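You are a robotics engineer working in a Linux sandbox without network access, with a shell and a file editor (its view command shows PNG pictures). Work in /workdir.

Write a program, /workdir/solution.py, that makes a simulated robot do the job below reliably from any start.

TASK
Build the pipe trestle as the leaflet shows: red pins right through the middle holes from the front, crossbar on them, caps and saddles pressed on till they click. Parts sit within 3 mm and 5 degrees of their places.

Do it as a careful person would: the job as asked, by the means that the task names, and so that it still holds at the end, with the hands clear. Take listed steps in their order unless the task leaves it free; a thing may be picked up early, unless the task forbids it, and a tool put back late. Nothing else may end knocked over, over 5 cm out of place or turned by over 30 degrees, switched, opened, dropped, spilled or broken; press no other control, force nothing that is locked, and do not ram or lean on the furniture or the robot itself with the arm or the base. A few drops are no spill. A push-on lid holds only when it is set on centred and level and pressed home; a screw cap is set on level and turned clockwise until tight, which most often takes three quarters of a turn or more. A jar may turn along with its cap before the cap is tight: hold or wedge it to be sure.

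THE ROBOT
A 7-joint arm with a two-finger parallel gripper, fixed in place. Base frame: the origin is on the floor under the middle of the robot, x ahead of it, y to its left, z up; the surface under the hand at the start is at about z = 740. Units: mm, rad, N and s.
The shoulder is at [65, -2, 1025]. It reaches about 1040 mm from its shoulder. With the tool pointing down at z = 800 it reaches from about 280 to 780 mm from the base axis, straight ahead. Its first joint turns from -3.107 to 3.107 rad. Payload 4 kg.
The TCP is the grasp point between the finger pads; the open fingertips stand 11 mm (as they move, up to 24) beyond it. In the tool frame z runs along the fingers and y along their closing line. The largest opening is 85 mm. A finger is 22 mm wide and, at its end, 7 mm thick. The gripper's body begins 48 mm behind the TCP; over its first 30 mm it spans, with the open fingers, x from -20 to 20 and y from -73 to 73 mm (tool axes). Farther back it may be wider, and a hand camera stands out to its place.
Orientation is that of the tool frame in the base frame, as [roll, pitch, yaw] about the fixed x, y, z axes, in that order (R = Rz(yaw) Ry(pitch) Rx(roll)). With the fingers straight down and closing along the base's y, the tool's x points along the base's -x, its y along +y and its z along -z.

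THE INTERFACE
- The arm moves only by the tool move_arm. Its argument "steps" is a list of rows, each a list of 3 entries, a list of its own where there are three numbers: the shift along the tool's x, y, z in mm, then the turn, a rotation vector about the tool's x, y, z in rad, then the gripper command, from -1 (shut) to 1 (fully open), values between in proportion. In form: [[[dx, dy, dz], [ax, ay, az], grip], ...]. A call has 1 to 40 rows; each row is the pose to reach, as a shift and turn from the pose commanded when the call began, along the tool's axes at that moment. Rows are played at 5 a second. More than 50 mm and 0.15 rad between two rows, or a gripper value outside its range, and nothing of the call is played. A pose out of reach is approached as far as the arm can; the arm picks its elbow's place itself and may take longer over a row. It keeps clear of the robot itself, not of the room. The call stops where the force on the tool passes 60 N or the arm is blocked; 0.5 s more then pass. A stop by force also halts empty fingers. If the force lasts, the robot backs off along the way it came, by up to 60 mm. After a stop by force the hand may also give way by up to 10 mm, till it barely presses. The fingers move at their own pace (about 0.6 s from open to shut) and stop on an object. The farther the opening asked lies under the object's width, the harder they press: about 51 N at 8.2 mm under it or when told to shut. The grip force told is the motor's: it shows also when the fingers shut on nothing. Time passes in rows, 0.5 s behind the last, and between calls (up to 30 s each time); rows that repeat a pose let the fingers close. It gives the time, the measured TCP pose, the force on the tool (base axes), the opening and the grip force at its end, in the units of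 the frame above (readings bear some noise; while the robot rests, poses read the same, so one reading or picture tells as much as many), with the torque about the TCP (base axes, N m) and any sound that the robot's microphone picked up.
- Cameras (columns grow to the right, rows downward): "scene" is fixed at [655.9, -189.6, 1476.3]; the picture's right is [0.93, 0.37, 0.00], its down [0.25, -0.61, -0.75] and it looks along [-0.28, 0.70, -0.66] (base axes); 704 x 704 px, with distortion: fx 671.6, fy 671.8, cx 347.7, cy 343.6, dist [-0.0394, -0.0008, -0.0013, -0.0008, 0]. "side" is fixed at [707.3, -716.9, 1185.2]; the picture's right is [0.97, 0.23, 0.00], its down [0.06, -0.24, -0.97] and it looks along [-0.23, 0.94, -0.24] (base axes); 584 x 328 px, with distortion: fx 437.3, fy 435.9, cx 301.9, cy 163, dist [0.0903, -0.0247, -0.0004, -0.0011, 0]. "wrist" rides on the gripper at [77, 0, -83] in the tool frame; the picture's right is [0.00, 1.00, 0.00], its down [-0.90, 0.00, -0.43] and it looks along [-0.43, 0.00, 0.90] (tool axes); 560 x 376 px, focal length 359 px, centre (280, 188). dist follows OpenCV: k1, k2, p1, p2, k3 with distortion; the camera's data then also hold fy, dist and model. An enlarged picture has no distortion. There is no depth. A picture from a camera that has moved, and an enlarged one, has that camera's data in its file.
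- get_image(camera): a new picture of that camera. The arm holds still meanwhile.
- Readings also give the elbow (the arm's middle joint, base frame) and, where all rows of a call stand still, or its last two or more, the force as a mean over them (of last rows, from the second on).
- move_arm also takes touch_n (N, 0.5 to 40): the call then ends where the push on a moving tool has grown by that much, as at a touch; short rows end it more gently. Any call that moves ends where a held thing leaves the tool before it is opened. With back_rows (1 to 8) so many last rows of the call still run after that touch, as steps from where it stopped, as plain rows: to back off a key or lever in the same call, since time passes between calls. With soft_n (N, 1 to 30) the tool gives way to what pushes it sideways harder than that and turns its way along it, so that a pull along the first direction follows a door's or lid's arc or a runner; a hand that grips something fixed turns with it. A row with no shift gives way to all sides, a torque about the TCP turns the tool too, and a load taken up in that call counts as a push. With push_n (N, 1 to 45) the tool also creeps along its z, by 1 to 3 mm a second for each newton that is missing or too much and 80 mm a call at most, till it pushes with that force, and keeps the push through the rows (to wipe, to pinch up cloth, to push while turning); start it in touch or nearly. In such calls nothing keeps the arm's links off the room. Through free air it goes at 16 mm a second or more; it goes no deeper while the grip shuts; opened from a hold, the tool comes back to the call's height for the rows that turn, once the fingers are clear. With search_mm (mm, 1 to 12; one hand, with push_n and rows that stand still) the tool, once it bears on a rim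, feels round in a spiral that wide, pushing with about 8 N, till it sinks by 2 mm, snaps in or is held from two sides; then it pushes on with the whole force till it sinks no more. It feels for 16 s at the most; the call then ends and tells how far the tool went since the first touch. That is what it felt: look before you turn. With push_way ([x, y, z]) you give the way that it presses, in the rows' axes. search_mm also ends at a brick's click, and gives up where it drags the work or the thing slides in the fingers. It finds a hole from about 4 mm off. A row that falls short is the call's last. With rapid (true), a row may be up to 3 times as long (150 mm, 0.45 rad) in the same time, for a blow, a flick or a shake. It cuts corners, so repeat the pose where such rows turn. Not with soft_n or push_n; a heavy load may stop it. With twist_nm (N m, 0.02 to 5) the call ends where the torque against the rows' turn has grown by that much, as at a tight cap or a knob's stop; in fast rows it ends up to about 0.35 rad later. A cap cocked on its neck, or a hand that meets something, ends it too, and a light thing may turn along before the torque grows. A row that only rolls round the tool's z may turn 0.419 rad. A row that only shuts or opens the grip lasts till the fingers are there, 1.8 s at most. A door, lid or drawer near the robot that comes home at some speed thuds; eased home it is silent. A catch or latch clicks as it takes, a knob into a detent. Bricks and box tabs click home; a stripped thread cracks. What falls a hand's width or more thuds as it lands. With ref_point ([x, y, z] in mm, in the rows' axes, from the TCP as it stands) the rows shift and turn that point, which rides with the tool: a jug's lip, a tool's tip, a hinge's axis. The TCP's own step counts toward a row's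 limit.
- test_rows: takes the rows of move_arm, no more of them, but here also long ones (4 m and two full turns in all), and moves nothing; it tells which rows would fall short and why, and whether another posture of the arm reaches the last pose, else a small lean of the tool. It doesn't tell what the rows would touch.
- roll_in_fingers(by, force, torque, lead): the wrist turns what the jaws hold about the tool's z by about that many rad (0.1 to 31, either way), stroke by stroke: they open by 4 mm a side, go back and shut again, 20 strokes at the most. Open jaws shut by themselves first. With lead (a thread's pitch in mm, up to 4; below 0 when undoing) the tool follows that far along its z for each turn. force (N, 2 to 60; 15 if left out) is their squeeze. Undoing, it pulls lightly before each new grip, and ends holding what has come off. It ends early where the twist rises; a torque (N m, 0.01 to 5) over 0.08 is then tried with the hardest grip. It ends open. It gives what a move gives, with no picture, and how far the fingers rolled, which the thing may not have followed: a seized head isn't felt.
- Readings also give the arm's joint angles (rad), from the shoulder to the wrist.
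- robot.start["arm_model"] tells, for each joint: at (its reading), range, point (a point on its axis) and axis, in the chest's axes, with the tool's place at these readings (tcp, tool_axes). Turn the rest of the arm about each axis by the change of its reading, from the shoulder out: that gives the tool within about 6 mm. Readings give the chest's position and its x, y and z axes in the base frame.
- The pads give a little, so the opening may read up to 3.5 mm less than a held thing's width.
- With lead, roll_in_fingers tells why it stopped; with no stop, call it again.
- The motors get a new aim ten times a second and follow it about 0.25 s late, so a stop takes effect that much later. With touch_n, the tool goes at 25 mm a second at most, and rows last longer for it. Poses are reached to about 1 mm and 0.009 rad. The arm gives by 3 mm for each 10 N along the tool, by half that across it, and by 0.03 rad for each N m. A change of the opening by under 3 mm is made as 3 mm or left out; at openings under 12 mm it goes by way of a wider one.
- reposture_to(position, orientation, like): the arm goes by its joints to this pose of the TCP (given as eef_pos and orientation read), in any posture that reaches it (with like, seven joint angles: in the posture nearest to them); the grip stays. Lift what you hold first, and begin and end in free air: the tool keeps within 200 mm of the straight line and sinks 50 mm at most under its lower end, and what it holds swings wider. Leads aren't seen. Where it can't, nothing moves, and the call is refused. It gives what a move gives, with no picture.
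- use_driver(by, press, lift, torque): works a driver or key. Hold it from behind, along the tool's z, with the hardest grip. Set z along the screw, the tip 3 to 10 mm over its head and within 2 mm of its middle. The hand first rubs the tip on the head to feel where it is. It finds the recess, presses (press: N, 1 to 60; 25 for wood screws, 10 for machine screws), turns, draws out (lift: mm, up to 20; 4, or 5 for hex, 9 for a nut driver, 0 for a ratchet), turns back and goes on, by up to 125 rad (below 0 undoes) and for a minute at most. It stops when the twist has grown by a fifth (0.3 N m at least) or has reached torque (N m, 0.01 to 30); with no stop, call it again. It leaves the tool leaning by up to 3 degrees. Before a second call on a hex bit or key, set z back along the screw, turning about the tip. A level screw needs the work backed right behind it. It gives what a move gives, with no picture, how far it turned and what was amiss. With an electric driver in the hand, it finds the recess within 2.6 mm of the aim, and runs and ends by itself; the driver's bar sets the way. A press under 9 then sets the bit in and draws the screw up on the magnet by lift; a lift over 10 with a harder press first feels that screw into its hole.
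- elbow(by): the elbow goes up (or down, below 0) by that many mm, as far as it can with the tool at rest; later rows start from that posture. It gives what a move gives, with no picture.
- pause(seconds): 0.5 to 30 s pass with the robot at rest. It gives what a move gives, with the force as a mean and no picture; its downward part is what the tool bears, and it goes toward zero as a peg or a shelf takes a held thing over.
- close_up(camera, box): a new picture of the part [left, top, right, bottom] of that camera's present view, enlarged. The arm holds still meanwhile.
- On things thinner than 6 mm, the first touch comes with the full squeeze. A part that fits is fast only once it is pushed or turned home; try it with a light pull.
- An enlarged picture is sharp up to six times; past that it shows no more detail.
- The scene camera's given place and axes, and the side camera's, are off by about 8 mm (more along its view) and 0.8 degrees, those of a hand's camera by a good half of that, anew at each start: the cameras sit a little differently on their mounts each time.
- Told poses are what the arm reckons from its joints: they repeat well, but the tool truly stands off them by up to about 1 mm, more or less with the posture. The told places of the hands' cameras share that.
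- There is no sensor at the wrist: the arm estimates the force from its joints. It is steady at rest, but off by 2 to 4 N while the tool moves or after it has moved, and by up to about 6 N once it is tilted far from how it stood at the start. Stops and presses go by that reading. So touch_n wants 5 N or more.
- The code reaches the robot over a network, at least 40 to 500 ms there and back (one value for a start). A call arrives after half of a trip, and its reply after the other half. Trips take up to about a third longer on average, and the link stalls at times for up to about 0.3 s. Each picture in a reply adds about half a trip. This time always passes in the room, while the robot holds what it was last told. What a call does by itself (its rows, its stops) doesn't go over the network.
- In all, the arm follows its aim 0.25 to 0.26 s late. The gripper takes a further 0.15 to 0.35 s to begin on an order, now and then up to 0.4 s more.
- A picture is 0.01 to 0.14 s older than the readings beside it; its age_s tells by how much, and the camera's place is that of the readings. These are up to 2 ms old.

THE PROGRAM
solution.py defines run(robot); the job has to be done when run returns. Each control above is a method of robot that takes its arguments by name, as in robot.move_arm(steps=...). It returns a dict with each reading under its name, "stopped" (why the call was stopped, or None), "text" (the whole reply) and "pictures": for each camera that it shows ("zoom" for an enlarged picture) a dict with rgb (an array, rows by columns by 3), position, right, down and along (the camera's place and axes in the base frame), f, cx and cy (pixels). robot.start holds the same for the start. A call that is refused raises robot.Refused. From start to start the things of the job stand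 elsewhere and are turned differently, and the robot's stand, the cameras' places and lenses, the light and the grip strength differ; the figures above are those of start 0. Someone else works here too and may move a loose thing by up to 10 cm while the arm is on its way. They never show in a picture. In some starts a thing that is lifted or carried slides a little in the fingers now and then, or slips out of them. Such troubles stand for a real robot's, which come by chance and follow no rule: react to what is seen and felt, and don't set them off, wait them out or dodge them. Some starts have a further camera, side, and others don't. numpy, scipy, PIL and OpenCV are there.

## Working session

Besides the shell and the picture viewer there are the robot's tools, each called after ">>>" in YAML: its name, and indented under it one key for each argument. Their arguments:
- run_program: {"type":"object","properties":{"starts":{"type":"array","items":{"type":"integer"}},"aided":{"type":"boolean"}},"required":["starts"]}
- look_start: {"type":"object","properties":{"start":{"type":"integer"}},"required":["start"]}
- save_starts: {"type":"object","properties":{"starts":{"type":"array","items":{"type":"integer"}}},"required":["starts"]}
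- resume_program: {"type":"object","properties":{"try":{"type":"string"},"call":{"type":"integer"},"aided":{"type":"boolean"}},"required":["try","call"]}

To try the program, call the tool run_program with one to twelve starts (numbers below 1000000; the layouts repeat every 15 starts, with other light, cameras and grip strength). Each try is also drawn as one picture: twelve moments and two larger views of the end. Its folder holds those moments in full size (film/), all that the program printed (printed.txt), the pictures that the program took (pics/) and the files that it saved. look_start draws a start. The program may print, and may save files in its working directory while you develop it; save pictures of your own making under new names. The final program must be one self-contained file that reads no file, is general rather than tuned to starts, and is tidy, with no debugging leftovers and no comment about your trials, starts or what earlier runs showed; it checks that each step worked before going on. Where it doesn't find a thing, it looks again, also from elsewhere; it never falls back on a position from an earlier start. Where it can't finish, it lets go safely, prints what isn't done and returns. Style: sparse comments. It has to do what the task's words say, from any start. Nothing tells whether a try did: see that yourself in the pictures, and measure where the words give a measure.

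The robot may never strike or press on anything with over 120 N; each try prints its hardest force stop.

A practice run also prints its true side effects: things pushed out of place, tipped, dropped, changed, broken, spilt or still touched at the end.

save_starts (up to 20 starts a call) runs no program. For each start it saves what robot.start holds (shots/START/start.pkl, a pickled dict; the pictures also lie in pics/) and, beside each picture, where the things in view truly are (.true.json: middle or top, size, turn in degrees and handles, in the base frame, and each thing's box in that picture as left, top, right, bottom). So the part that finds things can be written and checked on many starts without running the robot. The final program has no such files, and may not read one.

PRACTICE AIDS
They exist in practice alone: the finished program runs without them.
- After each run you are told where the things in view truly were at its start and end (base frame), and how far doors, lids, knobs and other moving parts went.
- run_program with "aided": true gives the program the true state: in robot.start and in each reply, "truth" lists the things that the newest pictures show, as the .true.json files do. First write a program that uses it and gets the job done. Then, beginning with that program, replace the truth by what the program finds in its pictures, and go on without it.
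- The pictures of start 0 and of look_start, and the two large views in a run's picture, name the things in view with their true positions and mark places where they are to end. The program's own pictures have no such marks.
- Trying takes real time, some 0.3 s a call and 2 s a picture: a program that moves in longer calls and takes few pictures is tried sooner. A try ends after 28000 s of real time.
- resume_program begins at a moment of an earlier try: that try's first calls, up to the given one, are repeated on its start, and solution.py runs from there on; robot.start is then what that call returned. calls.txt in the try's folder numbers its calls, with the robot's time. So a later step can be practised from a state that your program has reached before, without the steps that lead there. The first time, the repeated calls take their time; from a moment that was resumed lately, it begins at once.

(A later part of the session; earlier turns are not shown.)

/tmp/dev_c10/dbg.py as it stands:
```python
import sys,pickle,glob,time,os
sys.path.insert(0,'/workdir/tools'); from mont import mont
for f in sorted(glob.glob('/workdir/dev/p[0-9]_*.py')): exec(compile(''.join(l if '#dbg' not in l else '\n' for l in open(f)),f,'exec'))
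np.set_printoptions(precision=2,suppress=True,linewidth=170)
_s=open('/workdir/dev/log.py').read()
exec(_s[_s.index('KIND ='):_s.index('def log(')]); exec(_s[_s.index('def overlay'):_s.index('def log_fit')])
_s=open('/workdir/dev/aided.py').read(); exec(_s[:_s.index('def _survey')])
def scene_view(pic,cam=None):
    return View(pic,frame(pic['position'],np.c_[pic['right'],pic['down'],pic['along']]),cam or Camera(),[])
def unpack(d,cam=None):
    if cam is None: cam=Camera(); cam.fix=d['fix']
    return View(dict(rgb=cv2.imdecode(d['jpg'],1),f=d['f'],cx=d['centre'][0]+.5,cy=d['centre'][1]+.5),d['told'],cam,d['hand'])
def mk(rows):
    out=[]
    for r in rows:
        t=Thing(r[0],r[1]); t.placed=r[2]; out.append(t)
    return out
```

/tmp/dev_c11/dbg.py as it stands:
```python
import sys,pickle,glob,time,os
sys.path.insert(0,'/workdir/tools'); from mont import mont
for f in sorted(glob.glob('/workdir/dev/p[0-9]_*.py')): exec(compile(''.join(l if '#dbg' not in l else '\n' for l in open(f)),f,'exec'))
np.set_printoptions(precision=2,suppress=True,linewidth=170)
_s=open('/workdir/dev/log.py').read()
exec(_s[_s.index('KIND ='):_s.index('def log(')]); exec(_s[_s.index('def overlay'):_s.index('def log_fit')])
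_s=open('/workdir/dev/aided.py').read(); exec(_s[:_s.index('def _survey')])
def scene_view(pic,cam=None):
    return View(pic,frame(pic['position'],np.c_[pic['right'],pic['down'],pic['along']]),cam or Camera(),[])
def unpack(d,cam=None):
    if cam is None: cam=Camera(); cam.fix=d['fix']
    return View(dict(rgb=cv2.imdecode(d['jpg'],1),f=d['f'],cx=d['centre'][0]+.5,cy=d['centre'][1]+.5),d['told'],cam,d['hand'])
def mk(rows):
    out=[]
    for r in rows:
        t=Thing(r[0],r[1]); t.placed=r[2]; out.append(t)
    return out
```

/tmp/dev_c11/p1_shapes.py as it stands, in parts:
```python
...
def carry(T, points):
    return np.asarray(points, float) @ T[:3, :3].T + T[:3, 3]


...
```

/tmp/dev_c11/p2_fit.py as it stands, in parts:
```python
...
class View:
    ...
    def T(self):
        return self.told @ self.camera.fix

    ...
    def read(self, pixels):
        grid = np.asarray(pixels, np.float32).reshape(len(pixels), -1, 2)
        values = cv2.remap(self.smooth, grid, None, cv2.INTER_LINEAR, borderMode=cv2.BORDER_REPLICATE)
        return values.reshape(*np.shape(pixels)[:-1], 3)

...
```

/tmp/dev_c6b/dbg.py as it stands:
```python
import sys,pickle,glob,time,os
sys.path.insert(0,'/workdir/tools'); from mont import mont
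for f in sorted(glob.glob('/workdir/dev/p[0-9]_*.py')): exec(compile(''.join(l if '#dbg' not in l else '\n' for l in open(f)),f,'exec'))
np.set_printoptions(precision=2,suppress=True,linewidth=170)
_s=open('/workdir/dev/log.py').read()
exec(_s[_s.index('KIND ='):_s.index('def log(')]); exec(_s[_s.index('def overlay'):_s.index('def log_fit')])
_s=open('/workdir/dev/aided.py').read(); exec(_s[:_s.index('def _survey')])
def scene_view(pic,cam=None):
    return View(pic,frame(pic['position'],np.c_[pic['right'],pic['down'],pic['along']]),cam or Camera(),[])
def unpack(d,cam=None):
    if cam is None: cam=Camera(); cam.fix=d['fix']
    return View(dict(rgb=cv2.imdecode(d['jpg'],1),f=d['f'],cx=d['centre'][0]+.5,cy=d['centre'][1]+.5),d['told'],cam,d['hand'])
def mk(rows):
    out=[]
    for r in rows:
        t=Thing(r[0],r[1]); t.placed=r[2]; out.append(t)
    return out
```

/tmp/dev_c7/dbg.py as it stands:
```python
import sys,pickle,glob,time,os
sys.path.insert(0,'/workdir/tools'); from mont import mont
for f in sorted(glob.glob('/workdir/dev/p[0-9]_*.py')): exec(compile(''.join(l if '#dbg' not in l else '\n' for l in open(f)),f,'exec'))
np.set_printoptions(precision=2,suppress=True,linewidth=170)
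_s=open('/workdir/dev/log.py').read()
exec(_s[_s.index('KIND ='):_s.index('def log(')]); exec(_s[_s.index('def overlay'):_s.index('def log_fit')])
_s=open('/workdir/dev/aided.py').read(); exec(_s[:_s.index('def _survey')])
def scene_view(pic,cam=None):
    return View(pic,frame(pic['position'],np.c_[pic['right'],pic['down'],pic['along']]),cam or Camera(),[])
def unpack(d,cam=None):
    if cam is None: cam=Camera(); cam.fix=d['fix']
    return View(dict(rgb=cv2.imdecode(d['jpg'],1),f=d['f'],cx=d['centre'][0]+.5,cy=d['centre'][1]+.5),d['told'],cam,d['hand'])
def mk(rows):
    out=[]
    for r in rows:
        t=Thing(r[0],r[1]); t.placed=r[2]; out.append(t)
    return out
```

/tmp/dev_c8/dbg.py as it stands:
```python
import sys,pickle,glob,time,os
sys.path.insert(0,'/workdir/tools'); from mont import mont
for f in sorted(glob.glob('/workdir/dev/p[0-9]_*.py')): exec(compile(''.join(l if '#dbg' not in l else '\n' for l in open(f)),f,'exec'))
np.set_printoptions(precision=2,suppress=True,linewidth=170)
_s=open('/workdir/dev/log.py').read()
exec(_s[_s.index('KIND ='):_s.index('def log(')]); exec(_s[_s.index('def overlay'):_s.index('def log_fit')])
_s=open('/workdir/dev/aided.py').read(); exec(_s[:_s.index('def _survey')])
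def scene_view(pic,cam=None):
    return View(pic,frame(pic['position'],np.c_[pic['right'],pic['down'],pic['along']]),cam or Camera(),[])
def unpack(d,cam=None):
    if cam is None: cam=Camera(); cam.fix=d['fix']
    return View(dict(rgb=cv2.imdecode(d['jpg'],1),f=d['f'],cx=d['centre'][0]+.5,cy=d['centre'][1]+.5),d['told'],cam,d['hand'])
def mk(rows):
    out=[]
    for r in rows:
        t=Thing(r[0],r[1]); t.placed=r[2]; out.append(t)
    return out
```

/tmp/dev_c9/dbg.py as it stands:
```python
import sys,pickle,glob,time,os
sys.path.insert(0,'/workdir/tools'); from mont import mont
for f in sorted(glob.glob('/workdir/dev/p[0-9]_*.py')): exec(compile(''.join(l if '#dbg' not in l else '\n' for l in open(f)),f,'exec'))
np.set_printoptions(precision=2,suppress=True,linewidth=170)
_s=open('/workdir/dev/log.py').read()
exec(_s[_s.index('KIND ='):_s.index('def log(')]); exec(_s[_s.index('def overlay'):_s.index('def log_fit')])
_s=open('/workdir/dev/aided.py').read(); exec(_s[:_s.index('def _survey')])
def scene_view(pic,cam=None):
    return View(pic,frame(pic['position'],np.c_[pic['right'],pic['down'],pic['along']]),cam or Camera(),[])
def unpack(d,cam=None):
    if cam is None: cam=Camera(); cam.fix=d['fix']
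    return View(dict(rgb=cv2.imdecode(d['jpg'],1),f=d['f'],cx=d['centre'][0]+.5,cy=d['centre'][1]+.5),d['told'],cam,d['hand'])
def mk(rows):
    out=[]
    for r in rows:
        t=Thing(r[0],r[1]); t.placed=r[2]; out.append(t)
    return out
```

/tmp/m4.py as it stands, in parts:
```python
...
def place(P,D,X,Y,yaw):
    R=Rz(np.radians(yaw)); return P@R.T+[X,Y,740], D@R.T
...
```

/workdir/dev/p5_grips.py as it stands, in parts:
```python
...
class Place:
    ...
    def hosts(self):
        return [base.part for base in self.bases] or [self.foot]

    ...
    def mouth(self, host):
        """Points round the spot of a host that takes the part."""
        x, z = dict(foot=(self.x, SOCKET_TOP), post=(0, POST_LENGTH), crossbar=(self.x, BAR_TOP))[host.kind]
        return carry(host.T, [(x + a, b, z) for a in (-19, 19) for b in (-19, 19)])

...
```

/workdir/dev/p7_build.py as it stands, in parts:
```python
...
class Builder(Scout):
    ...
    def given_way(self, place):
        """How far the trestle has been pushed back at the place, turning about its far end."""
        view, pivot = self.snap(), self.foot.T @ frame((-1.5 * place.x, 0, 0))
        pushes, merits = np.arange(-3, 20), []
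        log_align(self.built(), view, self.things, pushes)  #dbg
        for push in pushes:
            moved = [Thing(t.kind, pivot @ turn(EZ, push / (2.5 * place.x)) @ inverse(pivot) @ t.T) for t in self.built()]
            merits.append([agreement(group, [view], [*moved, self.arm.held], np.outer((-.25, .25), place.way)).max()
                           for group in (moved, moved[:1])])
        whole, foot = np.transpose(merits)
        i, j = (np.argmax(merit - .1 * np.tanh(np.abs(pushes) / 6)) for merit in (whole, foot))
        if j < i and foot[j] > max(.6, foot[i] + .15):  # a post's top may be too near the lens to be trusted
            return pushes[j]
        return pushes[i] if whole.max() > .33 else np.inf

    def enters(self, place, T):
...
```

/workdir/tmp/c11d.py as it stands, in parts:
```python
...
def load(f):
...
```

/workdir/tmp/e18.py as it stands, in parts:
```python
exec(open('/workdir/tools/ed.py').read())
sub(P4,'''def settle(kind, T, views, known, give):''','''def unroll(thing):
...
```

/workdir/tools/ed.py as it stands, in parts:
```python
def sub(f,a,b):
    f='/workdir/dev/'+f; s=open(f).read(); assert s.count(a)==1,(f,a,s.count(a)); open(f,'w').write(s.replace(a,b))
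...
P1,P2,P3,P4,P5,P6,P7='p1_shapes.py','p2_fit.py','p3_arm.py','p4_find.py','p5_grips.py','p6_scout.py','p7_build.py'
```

View /workdir/tmp/a.png

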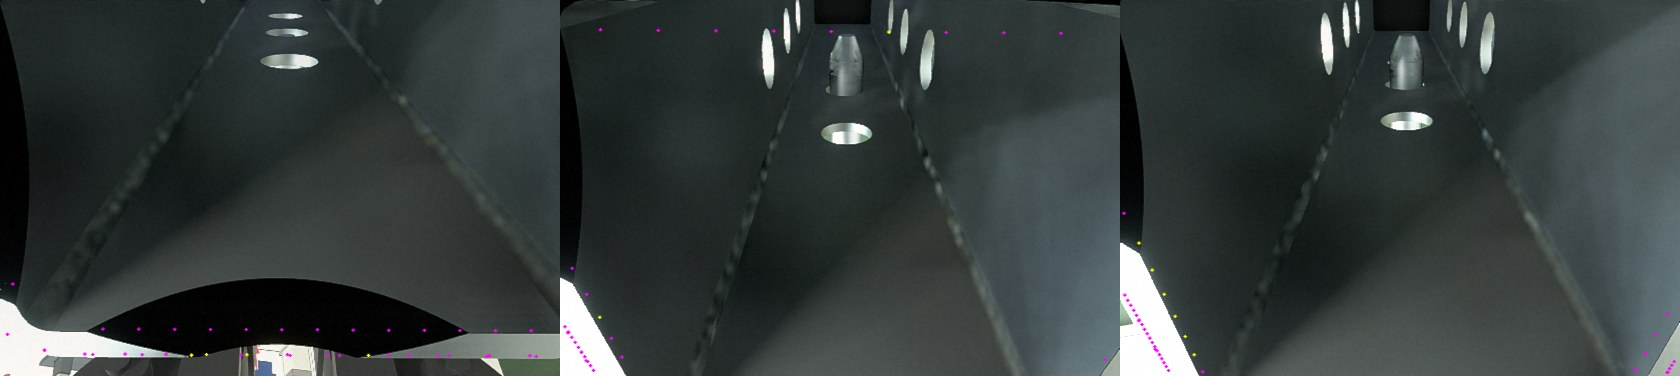

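```bash
cd /workdir && cat > tmp/e19.py <<'EOF'
exec(open('/workdir/tools/ed.py').read())
sub(P7,'''        return pushes[i] if whole.max() > .33 else np.inf
''','''        if whole.max() > .33:
            return pushes[i]
        sees_into_post = np.linalg.norm(view.T[:3, 3] - place.mouth(place.hosts[0]).mean(0)) < 22
        return 0 if sees_into_post else np.inf
''')
EOF
python3 tmp/e19.py && python3 tools/build.py dev && python3 - <<'EOF'
exec(open('/workdir/dev/dbg.py').read())
for f in ('036_start181/al040','036_start181/al041','036_start181/al048'):
    d=pickle.load(open(f'/workdir/runs/{f}.pkl','rb')); v=unpack(d['view'])
    print([np.linalg.norm(v.T[:3,3]-carry(t[1],(0,0,170))).round(1) for t in d['things'] if t[0]=='post'])
EOF
grep -B1 -A1 "stage [0-9]* inf" runs/035_start163/log.txt | cut -c1-150
```

```text
dev 2016 lines
[np.float64(10.8), np.float64(198.6)]
[np.float64(18.7), np.float64(199.6)]
[np.float64(17.7), np.float64(199.9)]
[166]   mv t=310 7 [354.2 428.2 864.7] err [ 0.2 -0.1 -0.5] [ 0. -1. -3.] F [ 1.  2. -0.] w 17.50 j3,7 -0.45 2.61 {'touch_n': 9}  
[167] stage 12 inf
[167] stage picture 50
```

>>> run_program:
  starts: [194,195,196,197,198,199,201,202,203,204,205,206]

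```text
start 194: the program ran to its end; ended at 685 s after 353 calls; force stops 0; side effects: none; picture: runs/037_start194/film.png
truly, at the start (base frame, mm): trestle foot middle [482.0, -4.0, 767.0], turned 84.0 degrees; sleeved crossbar middle [352.0, 208.0, 758.0], turned -104.0 degrees; trestle post middle [584.0, -154.0, 825.0], turned 88.0 degrees; locking pin middle [363.0, -282.0, 755.0], turned -84.0 degrees; trestle post middle [602.0, -40.0, 825.0], turned -133.0 degrees; locking pin middle [368.0, -342.0, 755.0], turned -84.0 degrees; post cap middle [518.0, -252.0, 750.0], turned -102.0 degrees; pipe saddle middle [589.0, -265.0, 755.0], turned -116.0 degrees; post cap middle [500.0, -368.0, 750.0], turned -92.0 degrees; pipe saddle middle [676.0, -367.0, 755.0], turned -157.0 degrees; pin rest middle [362.0, -313.0, 748.0], turned -85.0 degrees; nut carton middle [460.0, -545.0, 749.0], turned -3.0 degrees
truly, at the end (base frame, mm): trestle foot middle [481.0, -4.0, 767.0], turned 84.0 degrees; sleeved crossbar middle [481.0, -4.0, 869.0], turned -96.0 degrees; trestle post middle [471.0, -104.0, 837.0], turned 84.0 degrees; locking pin middle [504.0, 94.0, 846.0], turned 103.0 degrees; trestle post middle [492.0, 95.0, 837.0], turned -96.0 degrees; locking pin middle [482.0, -104.0, 846.0], turned 84.0 degrees; post cap middle [471.0, -104.0, 921.0], turned -96.0 degrees; pipe saddle middle [477.0, -40.0, 883.0], turned 84.0 degrees; post cap middle [492.0, 95.0, 921.0], turned -96.0 degrees; pipe saddle middle [485.0, 32.0, 883.0], turned -96.0 degrees; leaflet middle [793.0, -29.0, 873.0], turned -107.0 degrees
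truly, parts that move: brown sample box lid flap turns from 90 (shut) to 0 (open) degrees: 0 at the start, 0 to 0 on the way, 0 at the end; brown sample box left lid wing turns from 90 (shut) to 0 (open) degrees: 0 at the start, 0 to 0 on the way, 0 at the end; brown sample box lid turns from 90 (shut) to 0 (open) degrees: 0 at the start, 0 to 0 on the way, 0 at the end; brown sample box right lid wing turns from 90 (shut) to 0 (open) degrees: 0 at the start, 0 to 0 on the way, 0 at the end
left pin: the pin slipped out of the fingers
right pin: the pin could not be gripped
The trestle is built.

start 195: the program ran to its end; ended at 576 s after 311 calls; force stops 0; side effects: none; picture: runs/037_start195/film.png
truly, at the start (base frame, mm): trestle foot middle [503.0, 413.0, 767.0], turned -131.0 degrees; sleeved crossbar middle [372.0, 602.0, 758.0], turned -73.0 degrees; trestle post middle [349.0, 409.0, 825.0], turned -137.0 degrees; locking pin middle [552.0, 274.0, 755.0], turned -59.0 degrees; trestle post middle [191.0, 669.0, 825.0], turned -108.0 degrees; locking pin middle [582.0, 223.0, 755.0], turned -59.0 degrees; post cap middle [592.0, 366.0, 750.0], turned -29.0 degrees; pipe saddle middle [667.0, 394.0, 755.0], turned -46.0 degrees; post cap middle [674.0, 313.0, 750.0], turned 116.0 degrees; pipe saddle middle [756.0, 399.0, 755.0], turned -146.0 degrees
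truly, at the end (base frame, mm): trestle foot middle [503.0, 413.0, 767.0], turned -131.0 degrees; sleeved crossbar middle [504.0, 413.0, 869.0], turned -131.0 degrees; trestle post middle [569.0, 489.0, 837.0], turned -131.0 degrees; locking pin middle [560.0, 497.0, 846.0], turned -132.0 degrees; trestle post middle [438.0, 338.0, 837.0], turned -131.0 degrees; locking pin middle [429.0, 345.0, 846.0], turned -131.0 degrees; post cap middle [569.0, 489.0, 921.0], turned -41.0 degrees; pipe saddle middle [528.0, 440.0, 883.0], turned -131.0 degrees; post cap middle [438.0, 338.0, 921.0], turned 139.0 degrees; pipe saddle middle [481.0, 386.0, 883.0], turned -131.0 degrees; pin rest middle [564.0, 247.0, 748.0], turned -59.0 degrees
truly, parts that move: brown sample box lid flap turns from 90 (shut) to 0 (open) degrees: 0 at the start, 0 to 0 on the way, 0 at the end; brown sample box left lid wing turns from 90 (shut) to 0 (open) degrees: 0 at the start, 0 to 0 on the way, 0 at the end; brown sample box lid turns from 90 (shut) to 0 (open) degrees: 0 at the start, 0 to 0 on the way, 0 at the end; brown sample box right lid wing turns from 90 (shut) to 0 (open) degrees: 0 at the start, 0 to 0 on the way, 0 at the end
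crossbar: the crossbar slipped out of the fingers
The trestle is built.

start 196: the program ran to its end; ended at 721 s after 311 calls; force stops 0; side effects: none; picture: runs/037_start196/film.png
truly, at the start (base frame, mm): trestle foot middle [368.0, 491.0, 767.0], turned 138.0 degrees; sleeved crossbar middle [106.0, 583.0, 758.0], turned -40.0 degrees; trestle post middle [275.0, 399.0, 825.0], turned -101.0 degrees; locking pin middle [427.0, 222.0, 755.0], turned -65.0 degrees; trestle post middle [269.0, 714.0, 825.0], turned -109.0 degrees; locking pin middle [453.0, 167.0, 755.0], turned -65.0 degrees; post cap middle [549.0, 282.0, 750.0], turned -109.0 degrees; pipe saddle middle [592.0, 421.0, 755.0], turned -64.0 degrees; post cap middle [577.0, 216.0, 750.0], turned -47.0 degrees; pipe saddle middle [685.0, 434.0, 755.0], turned -74.0 degrees; pin rest middle [437.0, 193.0, 748.0], turned -65.0 degrees; nut carton middle [711.0, 81.0, 749.0], turned 42.0 degrees; washer carton middle [788.0, 159.0, 749.0], turned 42.0 degrees
truly, at the end (base frame, mm): trestle foot middle [368.0, 491.0, 767.0], turned 138.0 degrees; sleeved crossbar middle [368.0, 491.0, 869.0], turned -42.0 degrees; trestle post middle [442.0, 424.0, 837.0], turned -132.0 degrees; locking pin middle [449.0, 433.0, 846.0], turned 138.0 degrees; trestle post middle [294.0, 558.0, 837.0], turned -132.0 degrees; locking pin middle [301.0, 566.0, 846.0], turned 137.0 degrees; post cap middle [442.0, 424.0, 921.0], turned -132.0 degrees; pipe saddle middle [394.0, 466.0, 883.0], turned -42.0 degrees; post cap middle [294.0, 558.0, 921.0], turned -42.0 degrees; pipe saddle middle [341.0, 515.0, 883.0], turned -42.0 degrees; pin rest middle [437.0, 193.0, 748.0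], turned -65.0 degrees
truly, parts that move: brown sample box lid flap turns from 90 (shut) to 0 (open) degrees: 0 at the start, 0 to 0 on the way, 0 at the end; brown sample box lid turns from 90 (shut) to 0 (open) degrees: 0 at the start, 0 to 0 on the way, 0 at the end; brown sample box right lid wing turns from 90 (shut) to 0 (open) degrees: 0 at the start, 0 to 0 on the way, 0 at the end
The trestle is built.

start 197: the program ran to its end; ended at 1852 s after 786 calls; force stops 0; side effects: none; picture: runs/037_start197/film.png
truly, at the start (base frame, mm): trestle foot middle [509.0, 475.0, 767.0], turned 133.0 degrees; sleeved crossbar middle [214.0, 430.0, 758.0], turned -53.0 degrees; trestle post middle [345.0, 511.0, 825.0], turned -67.0 degrees; locking pin middle [565.0, 180.0, 755.0], turned 161.0 degrees; trestle post middle [388.0, 241.0, 825.0], turned 133.0 degrees; locking pin middle [624.0, 152.0, 755.0], turned -47.0 degrees; post cap middle [692.0, 208.0, 750.0], turned -52.0 degrees; pipe saddle middle [712.0, 345.0, 755.0], turned -33.0 degrees; post cap middle [711.0, 123.0, 750.0], turned -10.0 degrees; pipe saddle middle [784.0, 283.0, 755.0], turned -64.0 degrees; pin rest middle [601.0, 172.0, 748.0], turned -47.0 degrees
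truly, at the end (base frame, mm): trestle foot middle [508.0, 474.0, 767.0], turned 134.0 degrees; sleeved crossbar middle [508.0, 474.0, 869.0], turned 134.0 degrees; trestle post middle [439.0, 547.0, 837.0], turned -136.0 degrees; locking pin middle [585.0, 411.0, 846.0], turned 134.0 degrees; trestle post middle [576.0, 402.0, 837.0], turned 134.0 degrees; locking pin middle [447.0, 555.0, 846.0], turned 132.0 degrees; post cap middle [576.0, 402.0, 921.0], turned -46.0 degrees; pipe saddle middle [532.0, 448.0, 883.0], turned -47.0 degrees; post cap middle [439.0, 547.0, 921.0], turned -46.0 degrees; pipe saddle middle [483.0, 500.0, 883.0], turned -47.0 degrees
truly, parts that move: brown sample box lid flap turns from 90 (shut) to 0 (open) degrees: 0 at the start, 0 to 0 on the way, 0 at the end; brown sample box lid turns from 90 (shut) to 0 (open) degrees: 0 at the start, 0 to 0 on the way, 0 at the end; brown sample box right lid wing turns from 90 (shut) to 0 (open) degrees: 0 at the start, 0 to 0 on the way, 0 at the end
right post: the post slipped out of the fingers
right pin: the pin is not where it was
right pin: the pin has swung too far in the fingers
crossbar: the crossbar slipped out of the fingers
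right cap: the cap slipped out of the fingers
right cap: the cap did not stay where it was put
right saddle: the saddle slipped out of the fingers
right saddle: the saddle slipped out of the fingers
The trestle is built.

start 198: the program ran to its end; ended at 485 s after 271 calls; force stops 0; side effects: none; picture: runs/037_start198/film.png
truly, at the start (base frame, mm): trestle foot middle [552.0, 112.0, 767.0], turned -114.0 degrees; sleeved crossbar middle [375.0, 335.0, 758.0], turned -80.0 degrees; trestle post middle [374.0, -17.0, 825.0], turned -109.0 degrees; locking pin middle [404.0, -174.0, 755.0], turned -100.0 degrees; trestle post middle [575.0, 333.0, 825.0], turned 66.0 degrees; locking pin middle [393.0, -233.0, 755.0], turned -100.0 degrees; post cap middle [548.0, -172.0, 750.0], turned -78.0 degrees; pipe saddle middle [649.0, -168.0, 755.0], turned 179.0 degrees; post cap middle [605.0, -249.0, 750.0], turned -72.0 degrees; pipe saddle middle [689.0, -230.0, 755.0], turned -86.0 degrees; leaflet middle [814.0, 35.0, 873.0], turned -81.0 degrees; pin rest middle [395.0, -203.0, 748.0], turned -100.0 degrees
truly, at the end (base frame, mm): trestle foot middle [552.0, 112.0, 767.0], turned -114.0 degrees; sleeved crossbar middle [552.0, 113.0, 869.0], turned -114.0 degrees; trestle post middle [511.0, 21.0, 837.0], turned -114.0 degrees; locking pin middle [583.0, 209.0, 846.0], turned -114.0 degrees; trestle post middle [593.0, 204.0, 837.0], turned -24.0 degrees; locking pin middle [501.0, 26.0, 846.0], turned -114.0 degrees; post cap middle [593.0, 204.0, 921.0], turned -114.0 degrees; pipe saddle middle [568.0, 145.0, 883.0], turned -114.0 degrees; post cap middle [511.0, 21.0, 921.0], turned -114.0 degrees; pipe saddle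 middle [538.0, 80.0, 883.0], turned 66.0 degrees; leaflet middle [814.0, 35.0, 873.0], turned -81.0 degrees
truly, parts that move: brown sample box lid flap turns from 90 (shut) to 0 (open) degrees: 0 at the start, 0 to 0 on the way, 0 at the end; brown sample box left lid wing turns from 90 (shut) to 0 (open) degrees: 0 at the start, 0 to 0 on the way, 0 at the end; brown sample box lid turns from 90 (shut) to 0 (open) degrees: 0 at the start, 0 to 0 on the way, 0 at the end; brown sample box right lid wing turns from 90 (shut) to 0 (open) degrees: 0 at the start, 0 to 0 on the way, 0 at the end
The trestle is built.

start 199: the program ran to its end; ended at 704 s after 317 calls; force stops 0; side effects: none; picture: runs/037_start199/film.png
truly, at the start (base frame, mm): trestle foot middle [451.0, 326.0, 767.0], turned 136.0 degrees; sleeved crossbar middle [227.0, 370.0, 758.0], turned 127.0 degrees; trestle post middle [217.0, 266.0, 825.0], turned -104.0 degrees; locking pin middle [545.0, 99.0, 755.0], turned -72.0 degrees; trestle post middle [283.0, 506.0, 825.0], turned 162.0 degrees; locking pin middle [564.0, 42.0, 755.0], turned -72.0 degrees; post cap middle [648.0, 170.0, 750.0], turned 177.0 degrees; pipe saddle middle [687.0, 231.0, 755.0], turned 55.0 degrees; post cap middle [743.0, 181.0, 750.0], turned -73.0 degrees; pipe saddle middle [782.0, 281.0, 755.0], turned -10.0 degrees
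truly, at the end (base frame, mm): trestle foot middle [451.0, 326.0, 767.0], turned 136.0 degrees; sleeved crossbar middle [451.0, 327.0, 869.0], turned -44.0 degrees; trestle post middle [524.0, 257.0, 837.0], turned -134.0 degrees; locking pin middle [532.0, 265.0, 846.0], turned 136.0 degrees; trestle post middle [379.0, 395.0, 837.0], turned 136.0 degrees; locking pin middle [387.0, 403.0, 846.0], turned 135.0 degrees; post cap middle [524.0, 257.0, 921.0], turned 136.0 degrees; pipe saddle middle [476.0, 301.0, 883.0], turned -43.0 degrees; post cap middle [379.0, 395.0, 921.0], turned -44.0 degrees; pipe saddle middle [424.0, 351.0, 883.0], turned -43.0 degrees; leaflet middle [623.0, 521.0, 873.0], turned -47.0 degrees
truly, parts that move: brown sample box lid flap turns from 90 (shut) to 0 (open) degrees: 0 at the start, 0 to 0 on the way, 0 at the end; brown sample box left lid wing turns from 90 (shut) to 0 (open) degrees: 0 at the start, 0 to 0 on the way, 0 at the end; brown sample box right lid wing turns from 90 (shut) to 0 (open) degrees: 0 at the start, 0 to 0 on the way, 0 at the end; brown sample box lid turns from 90 (shut) to 0 (open) degrees: 0 at the start, 0 to 0 on the way, 0 at the end
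right cap: the cap could not be gripped
The trestle is built.

start 201: the program ran to its end; ended at 759 s after 342 calls; force stops 0; side effects: none; picture: runs/037_start201/film.png
truly, at the start (base frame, mm): trestle foot middle [391.0, 511.0, 767.0], turned 131.0 degrees; sleeved crossbar middle [285.0, 441.0, 758.0], turned 128.0 degrees; trestle post middle [599.0, 448.0, 825.0], turned -4.0 degrees; locking pin middle [524.0, 213.0, 755.0], turned -21.0 degrees; trestle post middle [255.0, 373.0, 825.0], turned -114.0 degrees; locking pin middle [580.0, 192.0, 755.0], turned -21.0 degrees; post cap middle [617.0, 290.0, 750.0], turned -35.0 degrees; pipe saddle middle [511.0, 345.0, 755.0], turned -129.0 degrees; post cap middle [731.0, 280.0, 750.0], turned -48.0 degrees; pipe saddle middle [690.0, 362.0, 755.0], turned -70.0 degrees
truly, at the end (base frame, mm): trestle foot middle [391.0, 511.0, 767.0], turned 131.0 degrees; sleeved crossbar middle [391.0, 512.0, 869.0], turned 131.0 degrees; trestle post middle [457.0, 436.0, 837.0], turned 41.0 degrees; locking pin middle [466.0, 443.0, 846.0], turned 130.0 degrees; trestle post middle [325.0, 586.0, 837.0], turned -139.0 degrees; locking pin middle [335.0, 594.0, 846.0], turned 131.0 degrees; post cap middle [457.0, 436.0, 921.0], turned -49.0 degrees; pipe saddle middle [414.0, 484.0, 883.0], turned -49.0 degrees; post cap middle [325.0, 586.0, 921.0], turned -49.0 degrees; pipe saddle middle [367.0, 538.0, 883.0], turned 131.0 degrees
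truly, parts that move: brown sample box lid flap turns from 90 (shut) to 0 (open) degrees: 0 at the start, 0 to 0 on the way, 0 at the end; brown sample box lid turns from 90 (shut) to 0 (open) degrees: 0 at the start, 0 to 0 on the way, 0 at the end; brown sample box right lid wing turns from 90 (shut) to 0 (open) degrees: 0 at the start, 0 to 0 on the way, 0 at the end
right saddle: the saddle slipped out of the fingers
The trestle is built.

start 202: the program ran to its end; ended at 614 s after 325 calls; force stops 0; side effects: none; picture: runs/037_start202/film.png
truly, at the start (base frame, mm): trestle foot middle [548.0, 97.0, 767.0], turned 67.0 degrees; sleeved crossbar middle [400.0, 275.0, 758.0], turned -86.0 degrees; trestle post middle [363.0, 107.0, 825.0], turned -19.0 degrees; locking pin middle [402.0, -196.0, 755.0], turned -90.0 degrees; trestle post middle [504.0, 296.0, 825.0], turned 148.0 degrees; locking pin middle [402.0, -256.0, 755.0], turned -90.0 degrees; post cap middle [489.0, -240.0, 750.0], turned -118.0 degrees; pipe saddle middle [594.0, -191.0, 755.0], turned -77.0 degrees; post cap middle [471.0, -336.0, 750.0], turned -98.0 degrees; pipe saddle middle [633.0, -321.0, 755.0], turned -97.0 degrees
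truly, at the end (base frame, mm): trestle foot middle [548.0, 97.0, 767.0], turned 67.0 degrees; sleeved crossbar middle [548.0, 97.0, 869.0], turned -113.0 degrees; trestle post middle [508.0, 5.0, 837.0], turned -23.0 degrees; locking pin middle [519.0, 1.0, 846.0], turned 67.0 degrees; trestle post middle [588.0, 188.0, 837.0], turned 67.0 degrees; locking pin middle [598.0, 184.0, 846.0], turned 66.0 degrees; post cap middle [508.0, 5.0, 921.0], turned -113.0 degrees; pipe saddle middle [533.0, 64.0, 883.0], turned -113.0 degrees; post cap middle [588.0, 188.0, 921.0], turned -113.0 degrees; pipe saddle middle [562.0, 130.0, 883.0], turned 66.0 degrees
truly, parts that move: brown sample box lid flap turns from 90 (shut) to 0 (open) degrees: 0 at the start, 0 to 0 on the way, 0 at the end; brown sample box left lid wing turns from 90 (shut) to 0 (open) degrees: 0 at the start, 0 to 0 on the way, 0 at the end; brown sample box lid turns from 90 (shut) to 0 (open) degrees: 0 at the start, 0 to 0 on the way, 0 at the end; brown sample box right lid wing turns from 90 (shut) to 0 (open) degrees: 0 at the start, 0 to 0 on the way, 0 at the end
left pin: the pin slipped out of the fingers
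left saddle: the saddle is not where it was
The trestle is built.

start 203: the program ran to its end; ended at 738 s after 359 calls; force stops 0; side effects: none; picture: runs/037_start203/film.png
truly, at the start (base frame, mm): trestle foot middle [443.0, 298.0, 767.0], turned 6.0 degrees; sleeved crossbar middle [228.0, 413.0, 758.0], turned -150.0 degrees; trestle post middle [357.0, 552.0, 825.0], turned 101.0 degrees; locking pin middle [474.0, 68.0, 755.0], turned -48.0 degrees; trestle post middle [186.0, 507.0, 825.0], turned -174.0 degrees; locking pin middle [515.0, 23.0, 755.0], turned -48.0 degrees; post cap middle [583.0, 152.0, 750.0], turned 86.0 degrees; pipe saddle middle [688.0, 267.0, 755.0], turned -46.0 degrees; post cap middle [639.0, 236.0, 750.0], turned -19.0 degrees; pipe saddle middle [746.0, 238.0, 755.0], turned -30.0 degrees
truly, at the end (base frame, mm): trestle foot middle [443.0, 298.0, 767.0], turned 6.0 degrees; sleeved crossbar middle [443.0, 298.0, 869.0], turned -174.0 degrees; trestle post middle [343.0, 288.0, 837.0], turned 6.0 degrees; locking pin middle [344.0, 276.0, 846.0], turned 5.0 degrees; trestle post middle [542.0, 309.0, 837.0], turned 96.0 degrees; locking pin middle [544.0, 297.0, 846.0], turned 6.0 degrees; post cap middle [343.0, 288.0, 921.0], turned 96.0 degrees; pipe saddle middle [407.0, 295.0, 883.0], turned 6.0 degrees; post cap middle [542.0, 309.0, 921.0], turned -84.0 degrees; pipe saddle middle [479.0, 303.0, 883.0], turned -174.0 degrees; pin rest middle [492.0, 43.0, 748.0], turned -48.0 degrees
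truly, parts that move: brown sample box lid flap turns from 90 (shut) to 0 (open) degrees: 0 at the start, 0 to 0 on the way, 0 at the end; brown sample box left lid wing turns from 90 (shut) to 0 (open) degrees: 0 at the start, 0 to 0 on the way, 0 at the end; brown sample box right lid wing turns from 90 (shut) to 0 (open) degrees: 0 at the start, 0 to 0 on the way, 0 at the end
right saddle: the saddle slipped out of the fingers
The trestle is built.

start 204: the program ran to its end; ended at 508 s after 284 calls; force stops 0; side effects: none; picture: runs/037_start204/film.png
truly, at the start (base frame, mm): trestle foot middle [393.0, 294.0, 767.0], turned 14.0 degrees; sleeved crossbar middle [175.0, 486.0, 758.0], turned 10.0 degrees; trestle post middle [67.0, 594.0, 825.0], turned 74.0 degrees; locking pin middle [509.0, 115.0, 755.0], turned -54.0 degrees; trestle post middle [568.0, 408.0, 825.0], turned 155.0 degrees; locking pin middle [545.0, 67.0, 755.0], turned -54.0 degrees; post cap middle [592.0, 257.0, 750.0], turned -46.0 degrees; pipe saddle middle [687.0, 323.0, 755.0], turned -56.0 degrees; post cap middle [671.0, 227.0, 750.0], turned -10.0 degrees; pipe saddle middle [764.0, 271.0, 755.0], turned -32.0 degrees; pin rest middle [524.0, 89.0, 748.0], turned -54.0 degrees
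truly, at the end (base frame, mm): trestle foot middle [393.0, 294.0, 767.0], turned 14.0 degrees; sleeved crossbar middle [393.0, 294.0, 869.0], turned 14.0 degrees; trestle post middle [490.0, 318.0, 837.0], turned 14.0 degrees; locking pin middle [298.0, 259.0, 846.0], turned 13.0 degrees; trestle post middle [296.0, 271.0, 837.0], turned 104.0 degrees; locking pin middle [492.0, 306.0, 846.0], turned 12.0 degrees; post cap middle [296.0, 271.0, 921.0], turned 14.0 degrees; pipe saddle middle [358.0, 286.0, 883.0], turned 14.0 degrees; post cap middle [490.0, 318.0, 921.0], turned -76.0 degrees; pipe saddle middle [428.0, 303.0, 883.0], turned 14.0 degrees; pin rest middle [524.0, 89.0, 748.0], turned -54.0 degrees
truly, parts that move: brown sample box lid flap turns from 90 (shut) to 0 (open) degrees: 0 at the start, 0 to 0 on the way, 0 at the end; brown sample box left lid wing turns from 90 (shut) to 0 (open) degrees: 0 at the start, 0 to 0 on the way, 0 at the end; brown sample box lid turns from 90 (shut) to 0 (open) degrees: 0 at the start, 0 to 0 on the way, 0 at the end; brown sample box right lid wing turns from 90 (shut) to 0 (open) degrees: 0 at the start, 0 to 0 on the way, 0 at the end
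crossbar: the crossbar slipped out of the fingers
The trestle is built.

start 205: the program ran to its end; ended at 611 s after 286 calls; force stops 0; side effects: none; picture: runs/037_start205/film.png
truly, at the start (base frame, mm): trestle foot middle [512.0, -19.0, 767.0], turned -90.0 degrees; sleeved crossbar middle [359.0, -70.0, 758.0], turned 118.0 degrees; trestle post middle [568.0, 202.0, 825.0], turned -13.0 degrees; locking pin middle [415.0, -251.0, 755.0], turned -102.0 degrees; trestle post middle [612.0, 270.0, 825.0], turned 151.0 degrees; locking pin middle [403.0, -309.0, 755.0], turned -102.0 degrees; post cap middle [513.0, -293.0, 750.0], turned 118.0 degrees; pipe saddle middle [543.0, -217.0, 755.0], turned -66.0 degrees; post cap middle [459.0, -387.0, 750.0], turned -104.0 degrees; pipe saddle middle [700.0, -355.0, 755.0], turned 34.0 degrees; leaflet middle [751.0, -63.0, 873.0], turned -97.0 degrees; pin rest middle [406.0, -279.0, 748.0], turned -102.0 degrees
truly, at the end (base frame, mm): trestle foot middle [513.0, -19.0, 767.0], turned -90.0 degrees; sleeved crossbar middle [513.0, -19.0, 869.0], turned 90.0 degrees; trestle post middle [513.0, 81.0, 837.0], turned -90.0 degrees; locking pin middle [502.0, 81.0, 846.0], turned -91.0 degrees; trestle post middle [512.0, -119.0, 837.0], turned 90.0 degrees; locking pin middle [500.0, -119.0, 846.0], turned -90.0 degrees; post cap middle [513.0, 81.0, 921.0], turned 180.0 degrees; pipe saddle middle [513.0, 17.0, 883.0], turned 90.0 degrees; post cap middle [512.0, -119.0, 921.0], turned 0.0 degrees; pipe saddle middle [513.0, -55.0, 883.0], turned 90.0 degrees; leaflet middle [751.0, -63.0, 873.0], turned -97.0 degrees; pin rest middle [406.0, -279.0, 748.0], turned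 -102.0 degrees
truly, parts that move: brown sample box lid flap turns from 90 (shut) to 0 (open) degrees: 0 at the start, 0 to 0 on the way, 0 at the end
left pin: the pin slipped out of the fingers
The trestle is built.

start 206: the program ran to its end; ended at 1194 s after 377 calls; force stops 0; side effects: none; picture: runs/037_start206/film.png
truly, at the start (base frame, mm): trestle foot middle [487.0, 280.0, 767.0], turned 49.0 degrees; sleeved crossbar middle [298.0, 337.0, 758.0], turned -114.0 degrees; trestle post middle [326.0, 583.0, 825.0], turned -135.0 degrees; locking pin middle [501.0, 81.0, 755.0], turned -22.0 degrees; trestle post middle [213.0, 646.0, 825.0], turned -114.0 degrees; locking pin middle [557.0, 58.0, 755.0], turned -22.0 degrees; post cap middle [579.0, 230.0, 750.0], turned 26.0 degrees; pipe saddle middle [685.0, 230.0, 755.0], turned 36.0 degrees; post cap middle [630.0, 10.0, 750.0], turned -71.0 degrees; pipe saddle middle [764.0, 164.0, 755.0], turned -33.0 degrees; leaflet middle [650.0, 508.0, 873.0], turned -45.0 degrees; pin rest middle [528.0, 66.0, 748.0], turned -22.0 degrees
truly, at the end (base frame, mm): trestle foot middle [487.0, 280.0, 767.0], turned 49.0 degrees; sleeved crossbar middle [298.0, 337.0, 758.0], turned -114.0 degrees; trestle post middle [214.0, 53.0, 61.0], turned 159.0 degrees; locking pin middle [501.0, 81.0, 755.0], turned -22.0 degrees; trestle post middle [421.0, 205.0, 837.0], turned -131.0 degrees; locking pin middle [557.0, 58.0, 755.0], turned -22.0 degrees; post cap middle [579.0, 230.0, 750.0], turned 26.0 degrees; pipe saddle middle [685.0, 230.0, 755.0], turned 36.0 degrees; post cap middle [630.0, 10.0, 750.0], turned -71.0 degrees; pipe saddle middle [764.0, 164.0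, 755.0], turned -33.0 degrees; pin rest middle [528.0, 66.0, 748.0], turned -22.0 degrees; leaflet middle [650.0, 508.0, 873.0], turned -45.0 degrees
truly, parts that move: brown sample box lid flap turns from 90 (shut) to 0 (open) degrees: 0 at the start, 0 to 0 on the way, 0 at the end; brown sample box left lid wing turns from 90 (shut) to 0 (open) degrees: 0 at the start, 0 to 0 on the way, 0 at the end; brown sample box right lid wing turns from 90 (shut) to 0 (open) degrees: 0 at the start, 0 to 0 on the way, 0 at the end
left post: the post slipped out of the fingers
right post: the post is not to be seen
right post: the post is not to be seen
right post: the post is not to be seen
Stopped: the right post could not be fitted. Not done: right post, left pin, right pin, crossbar, left cap, right cap, left saddle, right saddle
```

```bash
cd /workdir && tools/drops.sh 037 | grep -A1 "197\|206\|194"; cd runs/037_start206; n=$(grep -n "slipped" log.txt | head -1 | cut -d: -f1); sed -n "$((n-22)),$((n))p" log.txt | grep -v "hold swung\|hold sunk\|views \|search \|thing \|blotch" | cut -c1-220; ls film pics | head -40 | tr '\n' ' '
```

```text
== 037_start194 [353] cpu 56.66 The trestle is built.
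  pos pos [99]SLIP st1:629,-167,749/t0/0.85 pin [157]<could not be gripped> st2:621,-157,749/t0/0.91 st3:632,82,749/t0/0.73 pin cro cap cap sad sad
--
== 037_start197 [786] cpu 251.51 The trestle is built.
  st1:346,511,825/t0/0.91 pos [85]SLIP st2:324,456,755/t90/0.82 R331 st3:421,299,754/t90/0.89 R279 st4:270,571,826/t0/0.89 pos pin(5 2 1.00) pin [227]<is not where it was> [259]<has swung too far in the fingers> st5:270,570,749/t0/0.83 pin(6 2 1.00) pin [336]SLIP st6:441,428,758/t90/0.80 pin pin pin R244 st7:311,475,764/t18/0.83 cro cap [463]SLIP st8:586,296,750/t180/0.95 R454 st9:x [504]<did not stay where it was put> cap sad R130 st10:660,301,756/t4/0.86 [601]SLIP st11:482,498,883/t2/0.09 st12:257,368,756/t180/1.00 R489 st13:361,390,760/t90/0.95 R248 [682]SLIP st14:363,367,756/t180/0.98 R488 st15:390,390,760/t90/0.91 R248 st16:301,480,756/t0/1.00 sad sad
--
== 037_start206 [377] cpu 570.71 Stopped: the right post could not be fitted. Not done: right post, left pin, right pin, crossbar, left cap, right cap, left saddle, right saddle
  st1:764,162,756/t0/0.91 [65]SLIP st2:419,201,879/t4/0.28 st3:x pos st4:x [182]<is not to be seen> st5:552,355,880/t1/0.33 st6:x st7:x [277]<is not to be seen> st8:557,351,880/t3/0.32 st9:x st10:x [375]<is not to be seen>
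[51] plan left post cost 6.24 rests 0 direct True w 30 [  0.   0. 140.] lean 0.00 side 0.00
[53]   mv t=134 22 [432.8 529.7 981.1] err [0.3 0.2 0.1] [-3. -2.  2.] F [-1.  0.  1.] w 46.00 j3,7 -0.04 -0.69   
[54]   mv t=137 9 [327.3 581.8 963.2] err [ 0.3 -0.4  0. ] [ 2. -1. -2.] F [-1.  1. -0.] w 46.00 j3,7 -0.13 -0.39   
[55] fit#2 post (327.1 582.4 825.0) yaw 45.4 tilt 0.0 sc 1.00 ev 80 
[55] fit#3 post (327.1 582.4 825.0) yaw 45.4 tilt 0.0 sc 1.00 ev 80 
[56]   mv t=139 2 [327.5 582.2 943.5] err [ 0.4 -0.2  0.3] [ 0. -3.  1.] F [-2. -0.  2.] w 46.40 j3,7 -0.13 -0.39   
[57]   mv t=141 4 [327.7 582.4 892.9] err [ 0.6 -0.  -0.3] [-1. -1.  1.] F [-2. -0.  2.] w 46.00 j3,7 -0.13 -0.40 {'touch_n': 10}  
[58]   mv t=143 4 [327.7 582.7 893.4] err [0.6 0.3 0.2] [ 2. -1.  1.] F [-2. -0.  2.] w 46.40 j3,7 -0.13 -0.40   
[59]   mv t=144 4 [326.7 582.3 893.3] err [0.2 0.1 0.3] [ 2. -1.  1.] F [-1.  0.  2.] w 46.40 j3,7 -0.13 -0.40   
[60] fit#4 post (327.0 582.0 825.0) yaw 45.4 tilt 0.0 sc 1.00 ev 98 
[60] fit#5 post (327.0 582.0 825.0) yaw 45.4 tilt 0.0 sc 0.99 ev 97 
[61]   mv t=147 3 [326.7 582.3 893.2] err [-0.4 -0.1  0. ] [ 2. -1.  1.] F [-1.  0.  2.] w 30.00 j3,7 -0.13 -0.40   
[62]   mv t=149 4 [326.6 582.4 933. ] err [-0.5 -0.  -0.2] [ 2. -1.  1.] F [-1.  1. -2.] w 30.00 j3,7 -0.13 -0.39   
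[64]   mv t=155 3 [465.8 240.  948.5] err [ 0.   0.  -0.1] [0. 0. 0.] F [-0.  1.  1.] w 36.80 j3,7 -0.16 0.24   heard: thud
[65]   mv t=157 5 [465.7 239.7 993.7] err [ 0.  -0.2  0.2] [0. 0. 0.] F [-1.  0. -0.] w 36.80 j3,7 -0.16 0.25   
[65] !! trouble left post the post slipped out of the fingers
film: 00_0s.png 01_35s.png 02_64s.png 03_112s.png 04_153s.png 05_231s.png 06_287s.png 07_435s.png 08_564s.png 09_836s.png 10_1010s.png 11_1194s.png  pics: 000_scene.json 000_scene.png 000_side.json 000_side.png 000_wrist.json 000_wrist.png 002_scene.json 002_scene.png 006_wrist.json 006_wrist.png 009_wrist.json 009_wrist.png 011_wrist.json 011_wrist.png 014_wrist.json 014_wrist.png 017_wrist.json 017_wrist.png 021_wrist.json 021_wrist.png 025_wrist.json 025_wrist.png 027_wrist.json 027_wrist.png 030_wrist.json 
```

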